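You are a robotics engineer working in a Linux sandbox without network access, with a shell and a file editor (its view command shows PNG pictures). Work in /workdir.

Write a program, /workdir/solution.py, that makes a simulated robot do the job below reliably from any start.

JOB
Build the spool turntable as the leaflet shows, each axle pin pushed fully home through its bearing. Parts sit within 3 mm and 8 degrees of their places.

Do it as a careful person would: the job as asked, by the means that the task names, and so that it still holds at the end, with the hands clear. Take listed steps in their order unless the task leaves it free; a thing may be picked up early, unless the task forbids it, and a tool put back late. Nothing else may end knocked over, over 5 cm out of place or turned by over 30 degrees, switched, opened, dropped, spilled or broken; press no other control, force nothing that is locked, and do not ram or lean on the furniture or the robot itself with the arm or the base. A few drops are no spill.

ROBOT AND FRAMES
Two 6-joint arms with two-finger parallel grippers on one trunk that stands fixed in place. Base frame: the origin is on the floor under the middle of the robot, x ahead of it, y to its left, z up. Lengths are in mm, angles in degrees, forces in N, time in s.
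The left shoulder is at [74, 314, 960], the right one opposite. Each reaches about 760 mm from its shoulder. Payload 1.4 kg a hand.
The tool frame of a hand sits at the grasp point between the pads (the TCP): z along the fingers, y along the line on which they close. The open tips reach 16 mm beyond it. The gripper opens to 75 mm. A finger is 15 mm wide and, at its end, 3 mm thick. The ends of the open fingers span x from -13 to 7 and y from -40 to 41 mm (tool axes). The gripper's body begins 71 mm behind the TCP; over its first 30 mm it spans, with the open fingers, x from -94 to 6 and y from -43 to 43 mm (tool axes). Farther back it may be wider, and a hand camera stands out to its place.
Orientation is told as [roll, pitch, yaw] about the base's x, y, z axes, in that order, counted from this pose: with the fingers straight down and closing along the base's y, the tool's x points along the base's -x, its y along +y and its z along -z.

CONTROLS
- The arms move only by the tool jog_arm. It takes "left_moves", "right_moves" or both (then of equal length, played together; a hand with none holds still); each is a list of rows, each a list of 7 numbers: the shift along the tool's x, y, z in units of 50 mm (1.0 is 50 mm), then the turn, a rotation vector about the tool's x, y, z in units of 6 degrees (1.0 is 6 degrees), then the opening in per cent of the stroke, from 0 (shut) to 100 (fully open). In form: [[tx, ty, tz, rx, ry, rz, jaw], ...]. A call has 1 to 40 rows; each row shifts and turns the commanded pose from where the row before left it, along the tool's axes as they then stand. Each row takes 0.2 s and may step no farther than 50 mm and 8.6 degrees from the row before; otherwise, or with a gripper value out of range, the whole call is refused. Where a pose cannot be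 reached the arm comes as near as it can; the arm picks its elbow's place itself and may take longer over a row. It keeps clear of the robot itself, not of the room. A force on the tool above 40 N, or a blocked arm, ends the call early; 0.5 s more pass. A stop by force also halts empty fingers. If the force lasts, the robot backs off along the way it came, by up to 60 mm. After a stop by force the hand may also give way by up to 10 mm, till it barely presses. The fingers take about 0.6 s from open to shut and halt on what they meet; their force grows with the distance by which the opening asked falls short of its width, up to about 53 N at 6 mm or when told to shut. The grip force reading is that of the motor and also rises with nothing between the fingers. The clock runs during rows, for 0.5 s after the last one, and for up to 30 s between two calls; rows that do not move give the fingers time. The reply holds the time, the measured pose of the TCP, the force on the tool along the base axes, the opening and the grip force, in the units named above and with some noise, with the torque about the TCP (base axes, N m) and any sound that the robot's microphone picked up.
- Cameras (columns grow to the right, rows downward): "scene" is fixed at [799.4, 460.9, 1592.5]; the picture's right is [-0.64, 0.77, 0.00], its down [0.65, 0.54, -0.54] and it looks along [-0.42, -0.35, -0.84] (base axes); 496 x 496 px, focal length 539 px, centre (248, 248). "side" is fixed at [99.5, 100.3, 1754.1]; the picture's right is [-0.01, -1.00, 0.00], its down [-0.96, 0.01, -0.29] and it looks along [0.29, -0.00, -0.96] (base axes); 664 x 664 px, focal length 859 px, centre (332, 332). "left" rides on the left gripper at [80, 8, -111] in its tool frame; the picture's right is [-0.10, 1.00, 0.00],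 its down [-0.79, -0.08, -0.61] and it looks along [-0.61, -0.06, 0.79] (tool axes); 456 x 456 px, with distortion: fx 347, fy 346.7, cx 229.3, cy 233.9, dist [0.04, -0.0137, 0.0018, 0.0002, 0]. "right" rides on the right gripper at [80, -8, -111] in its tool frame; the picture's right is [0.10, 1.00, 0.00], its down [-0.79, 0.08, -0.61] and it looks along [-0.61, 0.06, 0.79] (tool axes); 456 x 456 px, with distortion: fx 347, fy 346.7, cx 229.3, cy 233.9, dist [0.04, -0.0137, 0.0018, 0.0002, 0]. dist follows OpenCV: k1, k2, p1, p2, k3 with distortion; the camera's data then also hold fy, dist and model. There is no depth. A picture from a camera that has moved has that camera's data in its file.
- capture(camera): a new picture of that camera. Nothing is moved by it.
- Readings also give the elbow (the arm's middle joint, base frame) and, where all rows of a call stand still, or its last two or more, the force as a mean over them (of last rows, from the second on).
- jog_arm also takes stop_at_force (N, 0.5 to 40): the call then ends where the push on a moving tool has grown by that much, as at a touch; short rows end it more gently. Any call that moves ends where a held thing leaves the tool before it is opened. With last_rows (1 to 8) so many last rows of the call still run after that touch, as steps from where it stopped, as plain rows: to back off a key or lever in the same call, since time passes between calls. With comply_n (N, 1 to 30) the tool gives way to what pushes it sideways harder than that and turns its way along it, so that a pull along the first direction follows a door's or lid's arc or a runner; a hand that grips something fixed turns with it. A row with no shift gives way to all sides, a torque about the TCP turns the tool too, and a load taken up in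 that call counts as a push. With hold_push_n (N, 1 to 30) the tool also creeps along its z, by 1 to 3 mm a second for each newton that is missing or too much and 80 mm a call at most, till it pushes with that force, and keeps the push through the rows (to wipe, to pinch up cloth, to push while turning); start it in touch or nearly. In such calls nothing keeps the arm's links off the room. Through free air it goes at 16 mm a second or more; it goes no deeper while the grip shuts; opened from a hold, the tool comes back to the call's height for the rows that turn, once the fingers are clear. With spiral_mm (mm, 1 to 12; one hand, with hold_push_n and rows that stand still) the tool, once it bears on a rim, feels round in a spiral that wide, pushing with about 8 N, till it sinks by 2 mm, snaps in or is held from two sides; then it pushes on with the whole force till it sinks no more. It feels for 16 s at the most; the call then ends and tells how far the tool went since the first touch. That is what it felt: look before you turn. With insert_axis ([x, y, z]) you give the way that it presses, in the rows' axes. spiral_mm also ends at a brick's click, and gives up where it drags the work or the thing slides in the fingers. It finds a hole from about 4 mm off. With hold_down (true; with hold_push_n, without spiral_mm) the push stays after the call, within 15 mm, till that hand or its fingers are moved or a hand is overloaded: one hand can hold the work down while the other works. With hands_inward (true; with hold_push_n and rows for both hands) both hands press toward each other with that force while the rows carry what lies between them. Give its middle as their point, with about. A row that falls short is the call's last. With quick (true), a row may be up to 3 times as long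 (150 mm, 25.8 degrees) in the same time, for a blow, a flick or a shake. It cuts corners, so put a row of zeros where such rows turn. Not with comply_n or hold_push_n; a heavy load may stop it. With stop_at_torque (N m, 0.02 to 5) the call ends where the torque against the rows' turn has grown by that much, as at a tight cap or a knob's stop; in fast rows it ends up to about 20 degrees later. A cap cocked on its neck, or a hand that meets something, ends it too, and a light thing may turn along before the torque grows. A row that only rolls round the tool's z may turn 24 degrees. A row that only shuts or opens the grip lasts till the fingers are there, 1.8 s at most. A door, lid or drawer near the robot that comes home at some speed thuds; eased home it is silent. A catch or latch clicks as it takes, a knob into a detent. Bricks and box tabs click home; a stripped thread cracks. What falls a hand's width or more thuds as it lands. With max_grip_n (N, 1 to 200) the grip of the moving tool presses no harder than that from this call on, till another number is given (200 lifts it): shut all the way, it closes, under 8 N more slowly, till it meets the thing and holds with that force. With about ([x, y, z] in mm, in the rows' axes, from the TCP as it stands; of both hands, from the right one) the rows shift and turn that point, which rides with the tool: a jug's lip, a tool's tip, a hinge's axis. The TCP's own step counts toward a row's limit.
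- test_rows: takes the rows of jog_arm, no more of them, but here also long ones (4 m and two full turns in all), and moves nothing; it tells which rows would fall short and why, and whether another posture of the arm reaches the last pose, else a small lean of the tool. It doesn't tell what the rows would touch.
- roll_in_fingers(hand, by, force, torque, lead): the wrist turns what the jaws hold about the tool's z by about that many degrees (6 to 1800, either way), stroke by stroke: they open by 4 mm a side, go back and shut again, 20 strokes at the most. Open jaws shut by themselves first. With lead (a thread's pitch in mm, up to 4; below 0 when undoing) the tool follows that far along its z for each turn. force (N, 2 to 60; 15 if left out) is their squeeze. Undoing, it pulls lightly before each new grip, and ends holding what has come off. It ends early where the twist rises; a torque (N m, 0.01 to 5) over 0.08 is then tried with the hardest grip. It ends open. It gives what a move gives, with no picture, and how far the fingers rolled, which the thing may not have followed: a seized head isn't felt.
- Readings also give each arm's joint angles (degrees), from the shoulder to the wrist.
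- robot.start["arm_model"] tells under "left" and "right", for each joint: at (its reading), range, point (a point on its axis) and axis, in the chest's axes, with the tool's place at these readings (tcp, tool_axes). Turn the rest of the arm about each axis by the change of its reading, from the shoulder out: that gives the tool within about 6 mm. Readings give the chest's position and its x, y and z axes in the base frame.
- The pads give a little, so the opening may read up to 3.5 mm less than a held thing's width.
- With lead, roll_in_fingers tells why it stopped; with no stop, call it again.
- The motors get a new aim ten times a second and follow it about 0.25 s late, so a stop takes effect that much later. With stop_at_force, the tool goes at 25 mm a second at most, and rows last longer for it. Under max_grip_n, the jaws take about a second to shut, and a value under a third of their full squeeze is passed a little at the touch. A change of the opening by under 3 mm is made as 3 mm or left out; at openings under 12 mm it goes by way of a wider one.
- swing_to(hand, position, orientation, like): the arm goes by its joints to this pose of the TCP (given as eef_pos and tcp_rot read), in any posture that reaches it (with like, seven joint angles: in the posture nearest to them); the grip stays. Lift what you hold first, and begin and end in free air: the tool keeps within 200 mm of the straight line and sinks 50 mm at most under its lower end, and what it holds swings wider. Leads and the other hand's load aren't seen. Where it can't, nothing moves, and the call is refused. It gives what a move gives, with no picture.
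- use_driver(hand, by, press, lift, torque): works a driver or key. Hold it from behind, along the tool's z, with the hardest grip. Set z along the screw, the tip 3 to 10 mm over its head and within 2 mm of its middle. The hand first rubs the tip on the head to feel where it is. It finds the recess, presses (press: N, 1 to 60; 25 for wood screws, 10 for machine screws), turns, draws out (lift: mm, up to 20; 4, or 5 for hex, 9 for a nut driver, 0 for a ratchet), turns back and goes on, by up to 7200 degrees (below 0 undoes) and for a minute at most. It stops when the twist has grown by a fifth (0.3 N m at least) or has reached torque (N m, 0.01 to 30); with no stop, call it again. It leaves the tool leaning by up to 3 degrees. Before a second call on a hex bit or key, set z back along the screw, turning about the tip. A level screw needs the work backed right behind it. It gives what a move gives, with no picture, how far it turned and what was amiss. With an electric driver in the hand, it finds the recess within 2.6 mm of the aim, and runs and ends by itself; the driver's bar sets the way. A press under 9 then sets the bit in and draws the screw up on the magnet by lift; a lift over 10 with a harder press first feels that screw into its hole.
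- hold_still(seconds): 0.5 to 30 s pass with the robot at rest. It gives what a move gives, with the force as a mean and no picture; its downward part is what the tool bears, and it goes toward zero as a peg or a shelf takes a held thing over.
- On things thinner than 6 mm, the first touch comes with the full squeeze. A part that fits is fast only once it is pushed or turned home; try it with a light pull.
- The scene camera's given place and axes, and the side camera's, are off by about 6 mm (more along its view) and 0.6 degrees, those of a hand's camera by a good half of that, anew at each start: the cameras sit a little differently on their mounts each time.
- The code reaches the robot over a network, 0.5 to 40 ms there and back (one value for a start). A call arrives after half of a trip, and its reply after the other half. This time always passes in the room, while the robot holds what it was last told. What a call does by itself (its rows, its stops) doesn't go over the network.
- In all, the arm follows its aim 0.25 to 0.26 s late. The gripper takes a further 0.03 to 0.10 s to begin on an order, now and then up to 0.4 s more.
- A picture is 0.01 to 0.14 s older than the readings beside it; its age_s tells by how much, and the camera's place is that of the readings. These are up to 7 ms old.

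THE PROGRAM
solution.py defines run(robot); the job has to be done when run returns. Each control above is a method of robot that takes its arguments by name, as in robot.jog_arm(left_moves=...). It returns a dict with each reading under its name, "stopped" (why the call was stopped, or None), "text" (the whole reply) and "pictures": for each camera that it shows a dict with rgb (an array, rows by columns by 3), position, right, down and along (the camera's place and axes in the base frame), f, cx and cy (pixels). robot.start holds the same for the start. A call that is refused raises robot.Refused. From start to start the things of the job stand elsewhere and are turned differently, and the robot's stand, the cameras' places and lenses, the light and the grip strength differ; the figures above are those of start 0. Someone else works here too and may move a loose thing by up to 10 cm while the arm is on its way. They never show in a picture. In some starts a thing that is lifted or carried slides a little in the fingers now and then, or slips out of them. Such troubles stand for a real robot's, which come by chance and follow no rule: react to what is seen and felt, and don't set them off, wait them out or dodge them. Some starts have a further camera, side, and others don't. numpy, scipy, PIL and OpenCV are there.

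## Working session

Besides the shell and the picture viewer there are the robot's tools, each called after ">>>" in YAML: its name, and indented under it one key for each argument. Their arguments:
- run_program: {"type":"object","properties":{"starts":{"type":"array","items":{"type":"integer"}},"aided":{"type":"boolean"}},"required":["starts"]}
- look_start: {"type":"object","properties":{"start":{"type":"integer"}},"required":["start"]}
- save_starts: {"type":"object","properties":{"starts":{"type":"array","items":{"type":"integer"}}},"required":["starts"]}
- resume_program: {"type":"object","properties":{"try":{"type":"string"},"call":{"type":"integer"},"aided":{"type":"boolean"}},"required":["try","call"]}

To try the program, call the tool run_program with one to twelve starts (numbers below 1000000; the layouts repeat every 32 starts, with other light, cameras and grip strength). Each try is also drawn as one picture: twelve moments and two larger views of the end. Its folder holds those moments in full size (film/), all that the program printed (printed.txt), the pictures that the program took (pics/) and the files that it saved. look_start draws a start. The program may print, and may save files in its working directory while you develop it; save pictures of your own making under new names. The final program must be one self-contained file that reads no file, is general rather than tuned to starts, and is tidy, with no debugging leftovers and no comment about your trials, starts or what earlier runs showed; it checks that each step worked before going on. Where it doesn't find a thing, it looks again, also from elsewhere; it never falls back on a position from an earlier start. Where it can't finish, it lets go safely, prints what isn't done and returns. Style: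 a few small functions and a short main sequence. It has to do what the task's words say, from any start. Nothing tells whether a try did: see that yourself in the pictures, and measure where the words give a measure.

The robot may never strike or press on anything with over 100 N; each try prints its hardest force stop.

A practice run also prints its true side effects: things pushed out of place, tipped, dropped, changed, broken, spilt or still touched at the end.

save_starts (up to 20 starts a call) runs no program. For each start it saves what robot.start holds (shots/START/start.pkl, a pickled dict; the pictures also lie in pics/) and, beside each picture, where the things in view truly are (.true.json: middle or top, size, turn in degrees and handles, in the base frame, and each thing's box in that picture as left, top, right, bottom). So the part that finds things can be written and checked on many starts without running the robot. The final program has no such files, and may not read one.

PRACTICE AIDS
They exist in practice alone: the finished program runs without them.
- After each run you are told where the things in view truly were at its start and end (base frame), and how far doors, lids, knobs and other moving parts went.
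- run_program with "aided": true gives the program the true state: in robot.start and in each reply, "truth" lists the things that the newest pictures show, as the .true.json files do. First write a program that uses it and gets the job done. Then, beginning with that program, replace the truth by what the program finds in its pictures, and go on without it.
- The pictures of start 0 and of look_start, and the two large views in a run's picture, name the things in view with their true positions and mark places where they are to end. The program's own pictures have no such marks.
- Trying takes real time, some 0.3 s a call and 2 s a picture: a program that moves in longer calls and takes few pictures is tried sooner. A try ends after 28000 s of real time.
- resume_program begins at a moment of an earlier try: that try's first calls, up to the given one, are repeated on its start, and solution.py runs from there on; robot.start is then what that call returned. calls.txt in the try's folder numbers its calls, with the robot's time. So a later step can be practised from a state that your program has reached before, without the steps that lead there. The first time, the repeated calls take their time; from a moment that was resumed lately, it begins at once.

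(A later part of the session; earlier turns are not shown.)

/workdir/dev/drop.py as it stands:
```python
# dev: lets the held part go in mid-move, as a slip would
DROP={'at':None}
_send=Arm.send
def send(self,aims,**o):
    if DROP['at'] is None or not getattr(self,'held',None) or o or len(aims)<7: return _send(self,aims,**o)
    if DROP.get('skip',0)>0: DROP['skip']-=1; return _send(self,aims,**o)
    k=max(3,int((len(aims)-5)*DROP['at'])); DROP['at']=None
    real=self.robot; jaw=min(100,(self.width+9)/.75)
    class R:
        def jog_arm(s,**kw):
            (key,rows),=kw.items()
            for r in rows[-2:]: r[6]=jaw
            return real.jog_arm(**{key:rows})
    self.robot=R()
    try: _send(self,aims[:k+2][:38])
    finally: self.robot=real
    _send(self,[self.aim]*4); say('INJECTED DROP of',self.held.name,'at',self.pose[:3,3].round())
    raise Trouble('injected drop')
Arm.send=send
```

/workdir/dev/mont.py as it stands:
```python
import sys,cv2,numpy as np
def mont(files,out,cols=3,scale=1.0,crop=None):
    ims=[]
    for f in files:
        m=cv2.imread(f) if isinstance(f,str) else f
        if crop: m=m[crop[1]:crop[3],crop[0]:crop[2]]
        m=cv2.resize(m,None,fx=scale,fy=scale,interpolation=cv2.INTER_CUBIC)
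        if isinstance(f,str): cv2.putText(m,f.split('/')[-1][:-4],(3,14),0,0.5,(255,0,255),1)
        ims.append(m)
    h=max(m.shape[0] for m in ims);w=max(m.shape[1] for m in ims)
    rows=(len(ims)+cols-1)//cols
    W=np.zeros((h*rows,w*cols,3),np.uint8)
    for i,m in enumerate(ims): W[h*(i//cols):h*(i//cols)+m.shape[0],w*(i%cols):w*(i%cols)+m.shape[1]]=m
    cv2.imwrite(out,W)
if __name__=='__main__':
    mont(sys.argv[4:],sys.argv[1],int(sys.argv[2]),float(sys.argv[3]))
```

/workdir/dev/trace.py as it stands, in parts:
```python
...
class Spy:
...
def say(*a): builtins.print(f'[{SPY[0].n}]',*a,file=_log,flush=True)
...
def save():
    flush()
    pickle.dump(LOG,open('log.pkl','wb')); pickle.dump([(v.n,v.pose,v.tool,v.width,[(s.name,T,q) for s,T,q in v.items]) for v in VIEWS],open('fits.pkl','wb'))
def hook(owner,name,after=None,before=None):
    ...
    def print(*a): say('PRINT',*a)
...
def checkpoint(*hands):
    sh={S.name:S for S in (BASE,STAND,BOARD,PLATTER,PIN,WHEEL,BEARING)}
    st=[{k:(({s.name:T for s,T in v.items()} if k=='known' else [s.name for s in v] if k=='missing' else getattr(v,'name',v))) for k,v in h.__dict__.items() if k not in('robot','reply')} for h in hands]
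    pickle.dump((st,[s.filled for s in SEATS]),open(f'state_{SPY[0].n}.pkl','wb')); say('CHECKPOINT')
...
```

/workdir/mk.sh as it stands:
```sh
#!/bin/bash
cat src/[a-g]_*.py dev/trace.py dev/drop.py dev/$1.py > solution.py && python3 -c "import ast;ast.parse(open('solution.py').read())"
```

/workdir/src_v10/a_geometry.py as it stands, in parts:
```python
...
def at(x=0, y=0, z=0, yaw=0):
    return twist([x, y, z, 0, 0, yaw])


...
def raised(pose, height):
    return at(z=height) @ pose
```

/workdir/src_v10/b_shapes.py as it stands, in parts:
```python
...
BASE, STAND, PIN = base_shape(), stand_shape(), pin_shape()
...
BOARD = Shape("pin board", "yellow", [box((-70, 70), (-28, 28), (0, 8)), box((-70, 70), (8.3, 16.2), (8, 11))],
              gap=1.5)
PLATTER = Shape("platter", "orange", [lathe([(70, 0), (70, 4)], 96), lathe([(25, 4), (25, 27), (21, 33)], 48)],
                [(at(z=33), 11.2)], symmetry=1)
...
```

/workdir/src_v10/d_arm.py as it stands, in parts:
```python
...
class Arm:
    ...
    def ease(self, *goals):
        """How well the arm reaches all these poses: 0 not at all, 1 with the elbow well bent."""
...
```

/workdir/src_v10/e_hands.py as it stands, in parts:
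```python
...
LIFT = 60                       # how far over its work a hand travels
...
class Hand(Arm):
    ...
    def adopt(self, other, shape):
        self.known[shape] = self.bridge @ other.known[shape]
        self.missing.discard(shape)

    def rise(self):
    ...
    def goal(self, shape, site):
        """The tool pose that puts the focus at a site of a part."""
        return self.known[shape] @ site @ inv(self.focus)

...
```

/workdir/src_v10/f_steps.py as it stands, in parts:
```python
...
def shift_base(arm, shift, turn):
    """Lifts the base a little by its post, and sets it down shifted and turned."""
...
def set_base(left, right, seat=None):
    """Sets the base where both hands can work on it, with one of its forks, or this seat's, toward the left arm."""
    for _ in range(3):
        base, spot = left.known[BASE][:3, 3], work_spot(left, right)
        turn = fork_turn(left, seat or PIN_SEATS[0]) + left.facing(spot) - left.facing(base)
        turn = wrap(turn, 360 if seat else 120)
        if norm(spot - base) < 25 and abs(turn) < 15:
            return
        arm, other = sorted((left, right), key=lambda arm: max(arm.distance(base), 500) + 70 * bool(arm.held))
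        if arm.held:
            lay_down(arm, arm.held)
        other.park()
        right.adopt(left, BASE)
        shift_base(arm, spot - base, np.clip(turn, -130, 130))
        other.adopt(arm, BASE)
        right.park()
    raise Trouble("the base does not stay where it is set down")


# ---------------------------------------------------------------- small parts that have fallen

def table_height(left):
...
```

>>> run_program:
  starts: [4001,4002,4003,4004,4005,4006,4007,4008,4009,4010,4011,4012]

```text
start 4001: the program ran to its end; ended at 917 s after 411 calls; force stops 0; side effects: none; picture: runs/040_start4001/film.png
truly, at the start (base frame, mm): teal turntable base middle [486.0, -54.0, 748.0], turned -96.0 degrees; skate bearing middle [573.0, 239.0, 750.0], turned -155.0 degrees; yellow axle pin middle [443.0, 211.0, 745.0], turned -107.0 degrees; skate bearing middle [566.0, 194.0, 750.0], turned -155.0 degrees; yellow axle pin middle [429.0, 167.0, 745.0], turned -107.0 degrees; skate bearing middle [560.0, 149.0, 750.0], turned -156.0 degrees; yellow axle pin middle [416.0, 123.0, 745.0], turned -107.0 degrees; skate bearing middle [553.0, 105.0, 751.0], turned -99.0 degrees; orange spool platter middle [464.0, -256.0, 746.0], turned -81.0 degrees; red scrap tray middle [510.0, 520.0, 741.0], turned -90.0 degrees; knurled collar middle [400.0, 700.0, 736.0], turned -90.0 degrees; blue silicone sock middle [470.0, 650.0, 744.0], turned -90.0 degrees; pin board middle [429.0, 167.0, 736.0], turned -107.0 degrees
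truly, at the end (base frame, mm): teal turntable base middle [418.0, -12.0, 748.0], turned 53.0 degrees; skate bearing middle [382.0, 16.0, 746.0], turned 53.0 degrees; yellow axle pin middle [467.0, 9.0, 747.0], turned 112.0 degrees; yellow axle pin middle [376.0, 20.0, 747.0], turned -127.0 degrees; skate bearing middle [412.0, -57.0, 746.0], turned 172.0 degrees; yellow axle pin middle [412.0, -64.0, 747.0], turned -7.0 degrees; skate bearing middle [418.0, -12.0, 761.0], turned -118.0 degrees; orange spool platter middle [418.0, -11.0, 774.0], turned -49.0 degrees; pin board middle [429.0, 167.0, 736.0], turned -107.0 degrees; red scrap tray middle [510.0, 520.0, 741.0], turned -90.0 degrees; bearing stand middle [563.0, 172.0, 741.0], turned -99.0 degrees

start 4002: the program ran to its end; ended at 885 s after 394 calls; force stops 0; side effects: none; picture: runs/040_start4002/film.png
truly, at the start (base frame, mm): teal turntable base middle [448.0, 42.0, 748.0], turned 71.0 degrees; skate bearing middle [532.0, 321.0, 750.0], turned -150.0 degrees; yellow axle pin middle [390.0, 284.0, 745.0], turned -57.0 degrees; skate bearing middle [528.0, 275.0, 750.0], turned -150.0 degrees; yellow axle pin middle [415.0, 246.0, 745.0], turned -57.0 degrees; skate bearing middle [525.0, 229.0, 750.0], turned -151.0 degrees; yellow axle pin middle [440.0, 208.0, 745.0], turned -57.0 degrees; skate bearing middle [522.0, 185.0, 751.0], turned -94.0 degrees; orange spool platter middle [486.0, -182.0, 746.0], turned 137.0 degrees; red scrap tray middle [510.0, 620.0, 741.0], turned -90.0 degrees; knurled collar middle [400.0, 800.0, 736.0], turned -90.0 degrees; blue silicone sock middle [470.0, 750.0, 744.0], turned -90.0 degrees; pin board middle [414.0,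 246.0, 736.0], turned -57.0 degrees; bearing stand middle [527.0, 253.0, 741.0], turned -94.0 degrees
truly, at the end (base frame, mm): teal turntable base middle [450.0, 45.0, 748.0], turned -62.0 degrees; skate bearing middle [412.0, 70.0, 746.0], turned 57.0 degrees; yellow axle pin middle [448.0, -7.0, 746.0], turned -2.0 degrees; skate bearing middle [448.0, 0.0, 746.0], turned -2.0 degrees; yellow axle pin middle [406.0, 74.0, 747.0], turned -123.0 degrees; skate bearing middle [491.0, 67.0, 746.0], turned 118.0 degrees; yellow axle pin middle [497.0, 70.0, 747.0], turned 117.0 degrees; skate bearing middle [450.0, 46.0, 761.0], turned -113.0 degrees; orange spool platter middle [450.0, 46.0, 774.0], turned 164.0 degrees; pin board middle [414.0, 246.0, 736.0], turned -57.0 degrees; bearing stand middle [526.0, 252.0, 741.0], turned -95.0 degrees; red scrap tray middle [510.0, 620.0, 741.0], turned -90.0 degrees

start 4003: the program ran to its end; ended at 933 s after 410 calls; force stops 0; side effects: none; picture: runs/040_start4003/film.png
truly, at the start (base frame, mm): teal turntable base middle [378.0, 39.0, 748.0], turned 131.0 degrees; skate bearing middle [512.0, 267.0, 750.0], turned -131.0 degrees; yellow axle pin middle [383.0, 294.0, 745.0], turned -72.0 degrees; skate bearing middle [524.0, 222.0, 750.0], turned -131.0 degrees; yellow axle pin middle [398.0, 250.0, 745.0], turned -72.0 degrees; skate bearing middle [536.0, 178.0, 750.0], turned -132.0 degrees; yellow axle pin middle [412.0, 207.0, 745.0], turned -72.0 degrees; skate bearing middle [547.0, 135.0, 751.0], turned -75.0 degrees; orange spool platter middle [486.0, -201.0, 746.0], turned 19.0 degrees; pin board middle [397.0, 250.0, 736.0], turned -72.0 degrees; knurled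 collar middle [400.0, 750.0, 736.0], turned -90.0 degrees; red scrap tray middle [510.0, 570.0, 741.0], turned -90.0 degrees; blue silicone sock middle [470.0, 700.0, 744.0], turned -90.0 degrees; bearing stand middle [530.0, 201.0, 741.0], turned -75.0 degrees
truly, at the end (base frame, mm): teal turntable base middle [434.0, 42.0, 748.0], turned -62.0 degrees; skate bearing middle [395.0, 66.0, 746.0], turned -121.0 degrees; yellow axle pin middle [481.0, 68.0, 747.0], turned 119.0 degrees; skate bearing middle [474.0, 64.0, 746.0], turned 119.0 degrees; yellow axle pin middle [389.0, 70.0, 747.0], turned -123.0 degrees; skate bearing middle [433.0, -4.0, 746.0], turned 0.0 degrees; yellow axle pin middle [433.0, -11.0, 747.0], turned -2.0 degrees; skate bearing middle [434.0, 42.0, 761.0], turned -89.0 degrees; orange spool platter middle [434.0, 42.0, 774.0], turned 49.0 degrees; pin board middle [397.0, 250.0, 736.0], turned -72.0 degrees; red scrap tray middle [510.0, 570.0, 741.0], turned -90.0 degrees; bearing stand middle [531.0, 201.0, 741.0], turned -74.0 degrees; blue silicone sock middle [470.0, 700.0, 744.0], turned -90.0 degrees; knurled collar middle [400.0, 750.0, 736.0], turned -90.0 degrees

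start 4004: the program ran to its end; ended at 945 s after 427 calls; force stops 0; side effects: none; picture: runs/040_start4004/film.png
truly, at the start (base frame, mm): teal turntable base middle [488.0, -52.0, 748.0], turned 88.0 degrees; skate bearing middle [613.0, 248.0, 750.0], turned -149.0 degrees; yellow axle pin middle [521.0, 260.0, 745.0], turned -110.0 degrees; skate bearing middle [610.0, 202.0, 750.0], turned -150.0 degrees; yellow axle pin middle [505.0, 217.0, 745.0], turned -110.0 degrees; skate bearing middle [607.0, 156.0, 750.0], turned -150.0 degrees; yellow axle pin middle [489.0, 173.0, 745.0], turned -110.0 degrees; skate bearing middle [605.0, 112.0, 751.0], turned -93.0 degrees; orange spool platter middle [495.0, -223.0, 746.0], turned 99.0 degrees; knurled collar middle [450.0, 700.0, 736.0], turned -90.0 degrees; blue silicone sock middle [520.0, 650.0, 744.0], turned -90.0 degrees; red scrap tray middle [560.0, 520.0, 741.0], turned -90.0 degrees; orange cooling duct middle [610.0, 660.0, 748.0], turned -90.0 degrees; pin board middle [505.0, 217.0, 736.0], turned -110.0 degrees
truly, at the end (base frame, mm): teal turntable base middle [457.0, 35.0, 748.0], turned -64.0 degrees; skate bearing middle [419.0, 61.0, 747.0], turned 49.0 degrees; yellow axle pin middle [453.0, -18.0, 747.0], turned -5.0 degrees; skate bearing middle [453.0, -10.0, 746.0], turned 176.0 degrees; yellow axle pin middle [413.0, 65.0, 747.0], turned -124.0 degrees; skate bearing middle [498.0, 55.0, 746.0], turned -64.0 degrees; yellow axle pin middle [504.0, 58.0, 747.0], turned 116.0 degrees; skate bearing middle [456.0, 35.0, 761.0], turned -114.0 degrees; orange spool platter middle [456.0, 35.0, 774.0], turned 128.0 degrees; pin board middle [505.0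, 217.0, 736.0], turned -110.0 degrees; red scrap tray middle [560.0, 520.0, 741.0], turned -90.0 degrees; blue silicone sock middle [520.0, 650.0, 744.0], turned -90.0 degrees; knurled collar middle [450.0, 700.0, 736.0], turned -90.0 degrees; bearing stand middle [607.0, 178.0, 741.0], turned -94.0 degrees

start 4005: the program ran to its end; ended at 537 s after 239 calls; force stops 0; side effects: none; picture: runs/040_start4005/film.png
truly, at the start (base frame, mm): teal turntable base middle [492.0, -71.0, 748.0], turned 126.0 degrees; skate bearing middle [637.0, 228.0, 750.0], turned -147.0 degrees; yellow axle pin middle [458.0, 224.0, 745.0], turned -108.0 degrees; skate bearing middle [635.0, 183.0, 750.0], turned -148.0 degrees; yellow axle pin middle [444.0, 181.0, 745.0], turned -108.0 degrees; skate bearing middle [634.0, 137.0, 750.0], turned -148.0 degrees; yellow axle pin middle [429.0, 137.0, 745.0], turned -108.0 degrees; skate bearing middle [633.0, 93.0, 751.0], turned -92.0 degrees; orange spool platter middle [508.0, -286.0, 746.0], turned -157.0 degrees; pin board middle [443.0, 181.0, 736.0], turned -108.0 degrees; bearing stand middle [635.0, 161.0, 741.0], turned -92.0 degrees
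truly, at the end (base frame, mm): teal turntable base middle [452.0, 2.0, 748.0], turned 15.0 degrees; skate bearing middle [420.0, -30.0, 746.0], turned -44.0 degrees; yellow axle pin middle [415.0, -36.0, 747.0], turned -45.0 degrees; skate bearing middle [440.0, 47.0, 747.0], turned -165.0 degrees; yellow axle pin middle [444.0, 181.0, 745.0], turned -108.0 degrees; skate bearing middle [496.0, -10.0, 746.0], turned 76.0 degrees; yellow axle pin middle [505.0, -12.0, 746.0], turned 74.0 degrees; skate bearing middle [632.0, 93.0, 751.0], turned -92.0 degrees; orange spool platter middle [508.0, -286.0, 746.0], turned -157.0 degrees; pin board middle [443.0, 181.0, 736.0], turned -108.0 degrees; red scrap tray middle [560.0, 520.0, 741.0], turned -90.0 degrees
Trying again: stopped in row 40 (right hand): the held thing left the tool; the commanded pose is now the measured one.
Trying again: the base is not where it was.
Trying again: the base is not where it was.
Trying again: the base is not where it was.
Trying again: the base is not where it was.
Trying again: the base is not where it was.
Trying again: the base is not where it was.
Trying again: the base is not where it was.
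Trying again: the base is not where it was.
Trying again: the base is not where it was.
Trying again: the base is not where it was.
Trying again: the base is not where it was.
Trying again: the base is not where it was.
Trying again: the base is not where it was.
Not done: the axle pins, the flat bearing, the platter

start 4006: the program ran to its end; ended at 849 s after 381 calls; force stops 0; side effects: none; picture: runs/040_start4006/film.png
truly, at the start (base frame, mm): teal turntable base middle [518.0, -22.0, 748.0], turned 18.0 degrees; skate bearing middle [544.0, 309.0, 750.0], turned -151.0 degrees; yellow axle pin middle [357.0, 177.0, 745.0], turned -73.0 degrees; skate bearing middle [540.0, 263.0, 750.0], turned -151.0 degrees; yellow axle pin middle [370.0, 133.0, 745.0], turned -73.0 degrees; skate bearing middle [536.0, 217.0, 750.0], turned -152.0 degrees; yellow axle pin middle [383.0, 89.0, 745.0], turned -73.0 degrees; skate bearing middle [532.0, 173.0, 751.0], turned -95.0 degrees; orange spool platter middle [472.0, -254.0, 746.0], turned -52.0 degrees; pin board middle [370.0, 133.0, 736.0], turned -73.0 degrees; red scrap tray middle [510.0, 570.0, 741.0], turned -90.0 degrees; blue silicone sock middle [470.0, 700.0, 744.0], turned -90.0 degrees; bearing stand middle [538.0, 241.0, 741.0], turned -95.0 degrees
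truly, at the end (base frame, mm): teal turntable base middle [401.0, -39.0, 748.0], turned -74.0 degrees; skate bearing middle [368.0, -7.0, 747.0], turned 46.0 degrees; yellow axle pin middle [388.0, -91.0, 747.0], turned -15.0 degrees; skate bearing middle [389.0, -84.0, 746.0], turned 165.0 degrees; yellow axle pin middle [362.0, -3.0, 747.0], turned -133.0 degrees; skate bearing middle [444.0, -27.0, 746.0], turned 106.0 degrees; yellow axle pin middle [451.0, -25.0, 747.0], turned 105.0 degrees; skate bearing middle [401.0, -39.0, 761.0], turned -127.0 degrees; orange spool platter middle [401.0, -39.0, 774.0], turned -22.0 degrees; pin board middle [370.0, 133.0, 736.0], turned -73.0 degrees; bearing stand middle [537.0, 240.0, 741.0], turned -96.0 degrees; red scrap tray middle [510.0, 570.0, 741.0], turned -90.0 degrees

start 4007: the program ran to its end; ended at 862 s after 381 calls; force stops 0; side effects: none; picture: runs/040_start4007/film.png
truly, at the start (base frame, mm): teal turntable base middle [381.0, 85.0, 748.0], turned 161.0 degrees; skate bearing middle [486.0, 365.0, 750.0], turned -136.0 degrees; yellow axle pin middle [359.0, 293.0, 745.0], turned -60.0 degrees; skate bearing middle [494.0, 320.0, 750.0], turned -137.0 degrees; yellow axle pin middle [382.0, 253.0, 745.0], turned -60.0 degrees; skate bearing middle [501.0, 275.0, 750.0], turned -137.0 degrees; yellow axle pin middle [405.0, 213.0, 745.0], turned -60.0 degrees; skate bearing middle [509.0, 231.0, 751.0], turned -80.0 degrees; orange spool platter middle [473.0, -134.0, 746.0], turned 61.0 degrees; pin board middle [381.0, 253.0, 736.0], turned -60.0 degrees; bearing stand middle [497.0, 298.0, 741.0], turned -80.0 degrees; turntable leaflet middle [729.0,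 285.0, 863.0], turned -90.0 degrees; red scrap tray middle [510.0, 620.0, 741.0], turned -90.0 degrees
truly, at the end (base frame, mm): teal turntable base middle [434.0, 36.0, 748.0], turned -63.0 degrees; skate bearing middle [395.0, 61.0, 746.0], turned -122.0 degrees; yellow axle pin middle [481.0, 60.0, 747.0], turned 116.0 degrees; yellow axle pin middle [389.0, 65.0, 747.0], turned -122.0 degrees; skate bearing middle [431.0, -10.0, 746.0], turned -1.0 degrees; yellow axle pin middle [431.0, -17.0, 747.0], turned -3.0 degrees; skate bearing middle [434.0, 37.0, 761.0], turned -107.0 degrees; orange spool platter middle [434.0, 37.0, 774.0], turned 81.0 degrees; pin board middle [381.0, 253.0, 736.0], turned -60.0 degrees; bearing stand middle [496.0, 299.0, 741.0], turned -81.0 degrees; red scrap tray middle [510.0, 620.0, 741.0], turned -90.0 degrees

start 4008: the program ran to its end; ended at 923 s after 421 calls; force stops 0; side effects: none; picture: runs/040_start4008/film.png
truly, at the start (base frame, mm): teal turntable base middle [510.0, 8.0, 748.0], turned 166.0 degrees; skate bearing middle [567.0, 315.0, 750.0], turned -156.0 degrees; yellow axle pin middle [416.0, 319.0, 745.0], turned -64.0 degrees; skate bearing middle [559.0, 269.0, 750.0], turned -156.0 degrees; yellow axle pin middle [436.0, 278.0, 745.0], turned -64.0 degrees; skate bearing middle [551.0, 224.0, 750.0], turned -157.0 degrees; yellow axle pin middle [457.0, 236.0, 745.0], turned -64.0 degrees; skate bearing middle [543.0, 181.0, 751.0], turned -100.0 degrees; orange spool platter middle [520.0, -257.0, 746.0], turned 163.0 degrees; pin board middle [436.0, 278.0, 736.0], turned -64.0 degrees; bearing stand middle [555.0, 248.0, 741.0], turned -100.0 degrees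; turntable leaflet middle [729.0, 235.0, 863.0], turned -90.0 degrees
truly, at the end (base frame, mm): teal turntable base middle [430.0, 34.0, 748.0], turned 53.0 degrees; skate bearing middle [393.0, 61.0, 746.0], turned 53.0 degrees; yellow axle pin middle [423.0, -19.0, 747.0], turned -6.0 degrees; skate bearing middle [424.0, -12.0, 746.0], turned 173.0 degrees; yellow axle pin middle [388.0, 65.0, 747.0], turned -128.0 degrees; skate bearing middle [472.0, 52.0, 746.0], turned 113.0 degrees; yellow axle pin middle [478.0, 54.0, 747.0], turned 112.0 degrees; skate bearing middle [430.0, 34.0, 761.0], turned -123.0 degrees; orange spool platter middle [429.0, 34.0, 774.0], turned -161.0 degrees; pin board middle [436.0, 278.0, 736.0], turned -64.0 degrees; red scrap tray middle [510.0, 570.0, 741.0], turned -90.0 degrees; bearing stand middle [553.0, 248.0, 741.0], turned -101.0 degrees; blue silicone sock middle [470.0, 700.0, 744.0], turned -90.0 degrees

start 4009: the program ran to its end; ended at 896 s after 419 calls; force stops 0; side effects: none; picture: runs/040_start4009/film.png
truly, at the start (base frame, mm): teal turntable base middle [390.0, 62.0, 748.0], turned -154.0 degrees; skate bearing middle [529.0, 175.0, 750.0], turned -144.0 degrees; yellow axle pin middle [398.0, 295.0, 745.0], turned -108.0 degrees; skate bearing middle [530.0, 129.0, 750.0], turned -145.0 degrees; yellow axle pin middle [384.0, 251.0, 745.0], turned -108.0 degrees; skate bearing middle [531.0, 83.0, 750.0], turned -145.0 degrees; yellow axle pin middle [369.0, 207.0, 745.0], turned -108.0 degrees; skate bearing middle [533.0, 39.0, 751.0], turned -88.0 degrees; orange spool platter middle [500.0, -159.0, 746.0], turned 149.0 degrees; pin board middle [383.0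, 251.0, 736.0], turned -108.0 degrees; bearing stand middle [531.0, 107.0, 741.0], turned -88.0 degrees; turntable leaflet middle [729.0, 235.0, 863.0], turned -90.0 degrees; red scrap tray middle [510.0, 570.0, 741.0], turned -90.0 degrees
truly, at the end (base frame, mm): teal turntable base middle [412.0, 0.0, 748.0], turned -72.0 degrees; skate bearing middle [455.0, 14.0, 746.0], turned 108.0 degrees; yellow axle pin middle [462.0, 16.0, 747.0], turned 107.0 degrees; skate bearing middle [378.0, 31.0, 746.0], turned 48.0 degrees; yellow axle pin middle [372.0, 36.0, 746.0], turned -134.0 degrees; skate bearing middle [402.0, -45.0, 746.0], turned 167.0 degrees; yellow axle pin middle [400.0, -52.0, 747.0], turned -12.0 degrees; skate bearing middle [412.0, 0.0, 761.0], turned -99.0 degrees; orange spool platter middle [412.0, 0.0, 774.0], turned 172.0 degrees; pin board middle [383.0, 251.0, 736.0], turned -108.0 degrees; red scrap tray middle [510.0, 570.0, 741.0], turned -90.0 degrees; bearing stand middle [530.0, 108.0, 741.0], turned -89.0 degrees

start 4010: the program ran to its end; ended at 991 s after 448 calls; force stops 0; side effects: none; picture: runs/040_start4010/film.png
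truly, at the start (base frame, mm): teal turntable base middle [575.0, -143.0, 748.0], turned -94.0 degrees; skate bearing middle [589.0, 179.0, 750.0], turned -167.0 degrees; yellow axle pin middle [435.0, 160.0, 745.0], turned -113.0 degrees; skate bearing middle [573.0, 136.0, 750.0], turned -168.0 degrees; yellow axle pin middle [417.0, 118.0, 745.0], turned -113.0 degrees; skate bearing middle [556.0, 93.0, 750.0], turned -168.0 degrees; yellow axle pin middle [399.0, 75.0, 745.0], turned -113.0 degrees; skate bearing middle [541.0, 52.0, 751.0], turned -111.0 degrees; orange spool platter middle [502.0, -337.0, 746.0], turned -105.0 degrees; pin board middle [417.0, 118.0, 736.0], turned -113.0 degrees; knurled collar middle [450.0, 650.0, 736.0], turned -90.0 degrees; blue silicone sock middle [520.0, 600.0, 744.0], turned -90.0 degrees; red scrap tray middle [560.0, 470.0, 741.0], turned -90.0 degrees; bearing stand middle [565.0, 116.0, 741.0], turned -111.0 degrees; orange cooling duct middle [610.0, 610.0, 748.0], turned -90.0 degrees
truly, at the end (base frame, mm): teal turntable base middle [450.0, -53.0, 748.0], turned 48.0 degrees; skate bearing middle [416.0, -22.0, 746.0], turned 48.0 degrees; yellow axle pin middle [501.0, -36.0, 747.0], turned 111.0 degrees; skate bearing middle [494.0, -39.0, 746.0], turned 108.0 degrees; yellow axle pin middle [411.0, -17.0, 747.0], turned -132.0 degrees; skate bearing middle [441.0, -98.0, 746.0], turned -11.0 degrees; yellow axle pin middle [440.0, -105.0, 747.0], turned -11.0 degrees; skate bearing middle [450.0, -53.0, 761.0], turned -122.0 degrees; orange spool platter middle [450.0, -53.0, 774.0], turned -65.0 degrees; pin board middle [417.0, 118.0, 736.0], turned -113.0 degrees; red scrap tray middle [560.0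, 470.0, 741.0], turned -90.0 degrees; knurled collar middle [450.0, 650.0, 736.0], turned -90.0 degrees; blue silicone sock middle [520.0, 600.0, 744.0], turned -90.0 degrees

start 4011: the program ran to its end; ended at 1007 s after 453 calls; force stops 0; side effects: none; picture: runs/040_start4011/film.png
truly, at the start (base frame, mm): teal turntable base middle [380.0, 62.0, 748.0], turned -110.0 degrees; skate bearing middle [505.0, 287.0, 750.0], turned -133.0 degrees; yellow axle pin middle [378.0, 372.0, 745.0], turned -102.0 degrees; skate bearing middle [515.0, 242.0, 750.0], turned -134.0 degrees; yellow axle pin middle [368.0, 327.0, 745.0], turned -102.0 degrees; skate bearing middle [525.0, 197.0, 750.0], turned -135.0 degrees; yellow axle pin middle [358.0, 282.0, 745.0], turned -102.0 degrees; skate bearing middle [534.0, 154.0, 751.0], turned -78.0 degrees; orange spool platter middle [357.0, -172.0, 746.0], turned -117.0 degrees; pin board middle [368.0, 327.0, 736.0], turned -102.0 degrees; bearing stand middle [520.0, 220.0, 741.0], turned -78.0 degrees; red scrap tray middle [460.0, 620.0, 741.0], turned -90.0 degrees; turntable leaflet middle [679.0, 285.0, 863.0], turned -90.0 degrees
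truly, at the end (base frame, mm): teal turntable base middle [432.0, 57.0, 748.0], turned 56.0 degrees; skate bearing middle [473.0, 78.0, 746.0], turned 118.0 degrees; yellow axle pin middle [480.0, 81.0, 747.0], turned 115.0 degrees; skate bearing middle [394.0, 82.0, 746.0], turned -124.0 degrees; yellow axle pin middle [388.0, 87.0, 746.0], turned -126.0 degrees; skate bearing middle [429.0, 12.0, 746.0], turned -4.0 degrees; yellow axle pin middle [429.0, 4.0, 746.0], turned -2.0 degrees; skate bearing middle [432.0, 57.0, 761.0], turned -92.0 degrees; orange spool platter middle [431.0, 57.0, 774.0], turned -96.0 degrees; pin board middle [368.0, 327.0, 736.0], turned -102.0 degrees; bearing stand middle [520.0, 220.0, 741.0], turned -78.0 degrees; turntable leaflet middle [679.0, 285.0, 863.0], turned -90.0 degrees

start 4012: the program ran to its end; ended at 999 s after 445 calls; force stops 0; side effects: none; picture: runs/040_start4012/film.png
truly, at the start (base frame, mm): teal turntable base middle [522.0, 68.0, 748.0], turned 89.0 degrees; skate bearing middle [607.0, 317.0, 750.0], turned -156.0 degrees; yellow axle pin middle [497.0, 328.0, 745.0], turned -96.0 degrees; skate bearing middle [599.0, 271.0, 750.0], turned -157.0 degrees; yellow axle pin middle [493.0, 283.0, 745.0], turned -96.0 degrees; skate bearing middle [591.0, 226.0, 750.0], turned -157.0 degrees; yellow axle pin middle [488.0, 237.0, 745.0], turned -96.0 degrees; skate bearing middle [583.0, 183.0, 751.0], turned -100.0 degrees; orange spool platter middle [518.0, -133.0, 746.0], turned 143.0 degrees; knurled collar middle [500.0, 800.0, 736.0], turned -90.0 degrees; blue silicone sock middle [570.0, 750.0, 744.0], turned -90.0 degrees; red scrap tray middle [610.0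, 620.0, 741.0], turned -90.0 degrees; pin board middle [492.0, 283.0, 736.0], turned -96.0 degrees
truly, at the end (base frame, mm): teal turntable base middle [505.0, 61.0, 748.0], turned -173.0 degrees; skate bearing middle [463.0, 79.0, 746.0], turned 67.0 degrees; yellow axle pin middle [547.0, 93.0, 747.0], turned 126.0 degrees; skate bearing middle [541.0, 88.0, 746.0], turned 127.0 degrees; yellow axle pin middle [456.0, 82.0, 747.0], turned -114.0 degrees; skate bearing middle [510.0, 16.0, 746.0], turned -173.0 degrees; yellow axle pin middle [511.0, 8.0, 747.0], turned 5.0 degrees; skate bearing middle [505.0, 61.0, 761.0], turned -115.0 degrees; orange spool platter middle [505.0, 61.0, 774.0], turned 162.0 degrees; pin board middle [492.0, 283.0, 736.0], turned -96.0 degrees; bearing stand middle [594.0, 249.0, 741.0], turned -101.0 degrees
```

```bash
cd /workdir; sed -n '170,200p' runs/040_start4005/calls.txt | cut -c1-170; ls runs/040_start4005/pics | grep png | tail -40 | tr '\n' ' '
```

```text
170 387.9 s jog_arm
171 387.9 s capture
172 390.6 s jog_arm
173 393.4 s jog_arm
174 397.6 s jog_arm
175 398.7 s jog_arm
176 403.0 s jog_arm
177 403.1 s capture
178 407.7 s jog_arm
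179 407.8 s capture
180 412.1 s jog_arm
181 412.1 s capture
182 416.8 s jog_arm
183 425.8 s jog_arm
184 427.2 s jog_arm
185 429.8 s jog_arm
186 432.1 s jog_arm
187 433.2 s jog_arm
188 438.2 s jog_arm
189 438.3 s capture
190 442.3 s jog_arm
191 443.4 s jog_arm
192 445.6 s jog_arm
193 445.6 s capture
194 449.7 s jog_arm
195 450.9 s jog_arm
196 453.0 s jog_arm
197 453.1 s capture
198 457.6 s jog_arm
199 458.8 s jog_arm
200 461.0 s jog_arm
132_left.png 135_left.png 138_left.png 141_left.png 144_left.png 148_left.png 153_left.png 155_left.png 157_left.png 159_left.png 162_left.png 169_right.png 171_right.png 174_right.png 181_right.png 186_left.png 188_left.png 190_left.png 194_left.png 197_left.png 199_left.png 202_left.png 204_left.png 206_left.png 213_right.png 215_right.png 218_right.png 227_right.png 231_right.png 235_right.png 239_right.png 244_right.png 248_right.png 252_right.png 257_right.png 261_right.png 265_right.png 269_right.png 274_right.png 278_right.png 
```

```bash
cd /workdir; P=runs/040_start4005/pics; python3 dev/mont.py /tmp/w.png 4 0.9 $P/206_left.png $P/213_right.png $P/218_right.png $P/227_right.png $P/231_right.png $P/235_right.png $P/239_right.png $P/278_right.png; ls runs/040_start4005/film; cat $P/231_right.json | tr -d '\n ' | cut -c1-500
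```

```text
00_0s.png
01_24s.png
02_59s.png
03_80s.png
04_108s.png
05_141s.png
06_179s.png
07_228s.png
08_289s.png
09_349s.png
10_438s.png
11_537s.png
{"position":[361.6,25.8,924.5],"right":[0.3441,0.9389,-0.0017],"down":[0.5591,-0.2034,0.8037],"along":[0.7543,-0.2775,-0.5949],"f":347.0,"cx":229.3,"cy":233.9,"fy":346.7,"dist":[0.04,-0.0137,0.0018,0.0002,0],"model":"radial","age_s":0.035}
```

View /tmp/w.png

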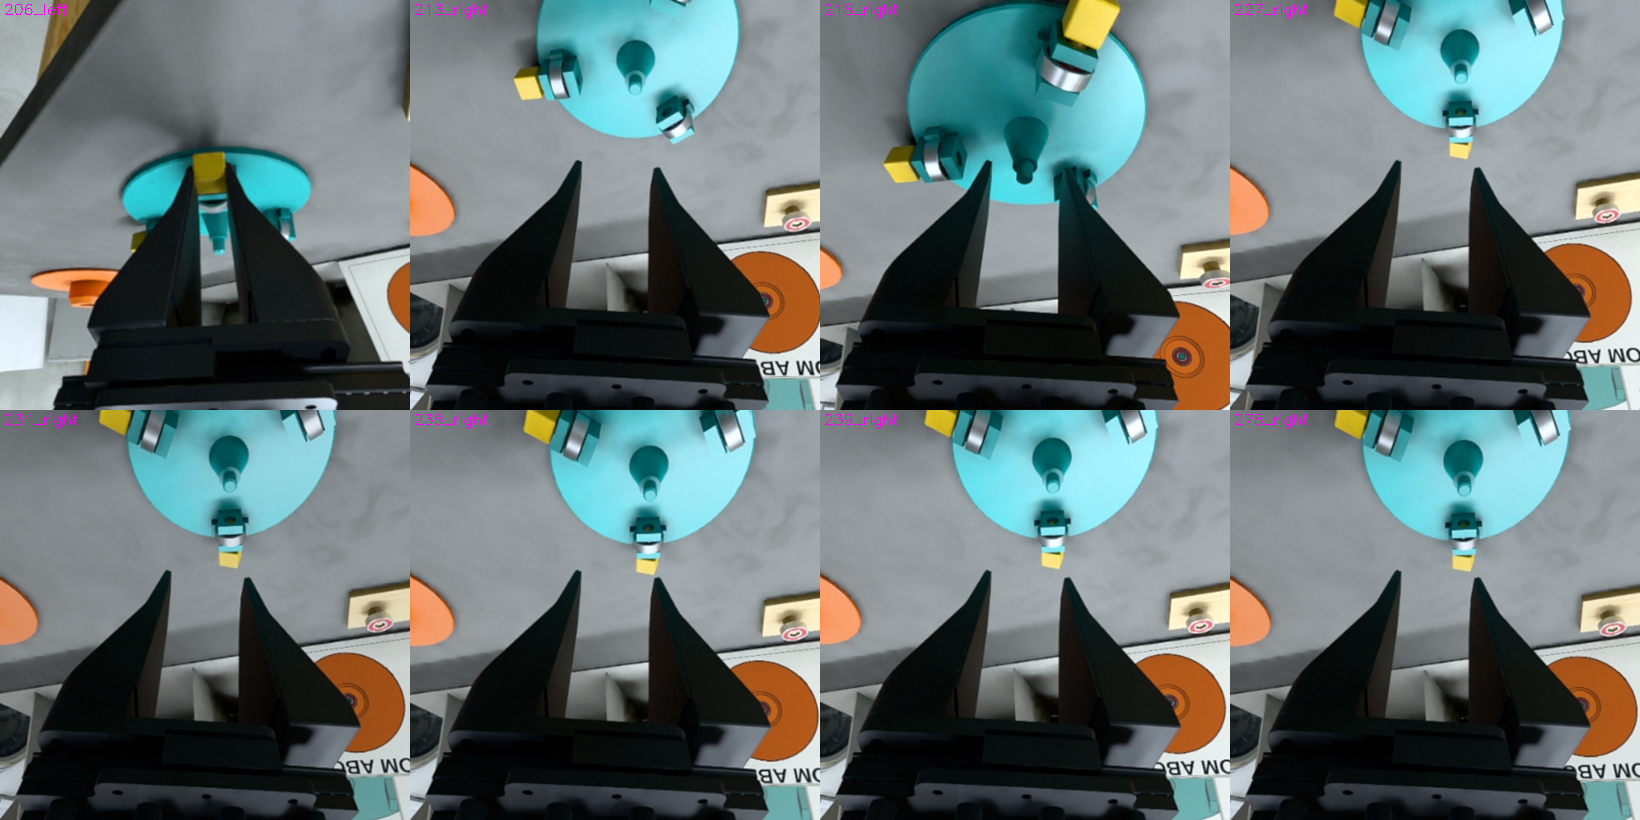

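```bash
cd /workdir; python3 - <<'E'
import sys; sys.path.insert(0,'dev'); from sub import *
sub('src/e_hands.py',('''        self.known[shape] = self.bridge @ other.known[shape]
        self.missing.discard(shape)
''','''        self.known[shape] = self.bridge @ other.known[shape]
'''))
sub('src/f_steps.py',('''        shift_base(arm, spot - base, np.clip(turn, -130, 130))
        other.adopt(arm, BASE)
''','''        try:
            shift_base(arm, spot - base, np.clip(turn, -130, 130))
        except Trouble:
            left.missing.add(BASE)
            raise
        finally:
            other.adopt(arm, BASE)
'''))
E
grep -n "missing" src/*.py | cut -c1-150
cat > dev/w8.py <<'E'
# things that moved by themselves (far from both hands) in aided logs
import sys,glob,pickle,numpy as np
from multiprocessing import Pool
def one(d):
    try: L=pickle.load(open(d+'/log.pkl','rb'))
    except Exception: return []
    last={}; out=[]; grips=0
    for n,(tag,rep,k) in enumerate(L):
        if tag=='jog_arm' and 'max_grip_n' in k and list(k.values())[0][-1][6]==0: grips+=1
        if tag not in('cap','start'): continue
        for t in rep.get('truth') or []:
            nm=t['name']
            if not any(w in nm for w in ('teal','stand','board','platter')): continue
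            c=np.array(t['centre'])
            if nm in last and last[nm][2]==grips and c[2]<752 and last[nm][0][2]<752 and np.hypot(*(c-last[nm][0])[:2])>12:
                out.append(f"{d[5:]} {last[nm][3]}->{n} {nm.split()[-1]} {(c-last[nm][0])[:2]} yaw {t['yaw']-last[nm][1]:.0f}")
            last[nm]=(c,t['yaw'],grips,n)
    return out
if __name__=='__main__':
    ds=sorted(glob.glob('runs/0[0-3]*_start*')); print(len(ds))
    for r in sum(Pool(2).map(one,ds),[]): print(r)
E
timeout 560 python3 dev/w8.py
```

```text
src/e_hands.py:24:        self.known, self.missing = {}, {*HOLDERS, PLATTER}
src/e_hands.py:69:            self.missing.add(shape)
src/e_hands.py:76:        """Looks over the table, from one place after another, till none of these large parts is missing."""
src/e_hands.py:78:            wanted = [shape for shape in shapes if shape in self.missing]
src/e_hands.py:96:        self.missing.discard(shape)
src/f_steps.py:12:    if PLATTER in right.missing:
src/f_steps.py:15:    if left.missing & {*HOLDERS}:
src/f_steps.py:84:            left.missing.add(BASE)
src/f_steps.py:170:    """Makes sure that a part that is missing has not dropped into a seat, on the base or back on the stand."""
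src/f_steps.py:228:    """Takes a part of this kind: one that is missing from all seats, or else the next from its holder."""
src/f_steps.py:237:        seat.filled = seat.holder in left.missing    # if the holder is in its place, the part may not be
182multiprocessing.pool.RemoteTraceback: 
"""
Traceback (most recent call last):
  File "/workdir/dev/w8.py", line 8, in one
    for n,(tag,rep,k) in enumerate(L):
          ^^^^^^^^^^^
ValueError: not enough values to unpack (expected 3, got 2)
"""

The above exception was the direct cause of the following exception:

Traceback (most recent call last):
  File "/workdir/dev/w8.py", line 21, in <module>
    for r in sum(Pool(2).map(one,ds),[]): print(r)
                 ~~~~~~~~~~~^^^^^^^^
ValueError: not enough values to unpack (expected 3, got 2)
```

```bash
cd /workdir; sed -i "s#runs/0\[0-3\]\*_start\*#runs/0[1-3]*_start*#; s#    last={}; out=\[\]; grips=0#    if len(L[0])!=3: return []\n    last={}; out=[]; grips=0#" dev/w8.py; timeout 560 python3 dev/w8.py 2>&1 | tail -40
```

```text
173
026_start3443 16->20 base [ 89. -45.] yaw 0
027_start3546 321->325 platter [ 60. -36.] yaw 0
028_start3560 320->324 platter [-2. 82.] yaw 1
028_start3562 8->12 base [-44.  42.] yaw 0
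032_start3658 8->12 base [-41. -52.] yaw -1
032_start3668 293->301 board [14. -1.] yaw 6
032_start3668 359->367 board [13. -2.] yaw 1
032_start3668 399->407 stand [12. -2.] yaw -3
032_start3668 459->461 base [ 19. -12.] yaw -1
032_start3668 461->463 base [ 22. -14.] yaw 0
035_start3758 278->282 platter [50. 21.] yaw 0
035_start3761 12->14 base [ 25. -72.] yaw 1
035_start3767 179->181 base [ 17. -11.] yaw -1
035_start3767 181->183 base [ 18. -12.] yaw -1
035_start3767 532->534 base [ 13. -10.] yaw -1
035_start3767 534->536 base [ 14. -12.] yaw -4
036_start3803 171->173 base [ 13. -11.] yaw -1
036_start3803 173->175 base [ 13. -11.] yaw 0
```

```bash
cd /workdir; sed -i "s/not getattr(self,'held',None) or o/not (getattr(self,'held',None) or DROP.get('base')) or o/; s/say('INJECTED DROP of',self.held.name,/say('INJECTED DROP of',getattr(self.held,'name','base'),/" dev/drop.py
cat > dev/m9.py <<'E'
# full pipeline; the base is dropped in mid-turn, and the maps are put off as if things had been moved
_run=run
hook(globals(),'attempt',None,lambda step,l,r: (checkpoint(l,r),say('==',step.__name__,round(l.reply['clock'])),HANDS.__setitem__(slice(None),[l,r])))
COUNT={}; HANDS=[]
def _cg(r,h,least,most):
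    if (least,most)!=(4,20): return
    k=COUNT['lift']=COUNT.get('lift',-1)+1
    if k in PLAN['lift']: DROP.update(at=RNG.uniform(.3,.75),base=True)
hook(Hand,'check_grip',_cg)
hook(Arm,'grip',None,lambda *a: DROP.update(base=False,at=None))
def _co(h,shape,site):
    k=COUNT[shape]=COUNT.get(shape,-1)+1
    if k not in PLAN.get(shape,()): return
    for _ in range(20):
        d=at(yaw=RNG.uniform(0,360))[:3,0]*RNG.uniform(60,100)
        if h.ease(raised(at(*d)@h.goal(shape,site),LIFT))>.7:
            for g in HANDS:
                if shape in g.known: g.known[shape]=at(*d)@g.known[shape]
            say('INJECTED SHIFT of',shape.name,h.side,d.round()); return
hook(Hand,'come_over',None,_co)
def run(robot):
    global RNG,PLAN
    robot=Spy(robot); RNG=np.random.default_rng(int(abs(robot.start['left_wrist_force'][0]*10+robot.start['left_eef_pos'][0]*10)))
    PLAN={'lift':[RNG.integers(1,3)],BASE:[0,RNG.integers(3,12),RNG.integers(14,30)],STAND:[RNG.integers(0,4)],BOARD:[RNG.integers(0,3)],PLATTER:[0]}
    try:
        _run(robot)
        robot.capture(camera='scene'); say('END',LOG[-2][1]['clock'])
    except Exception:
        import traceback; say('CRASH',traceback.format_exc()); raise
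    finally: save()
E
./mk.sh m9
```

```text
(no output)
```

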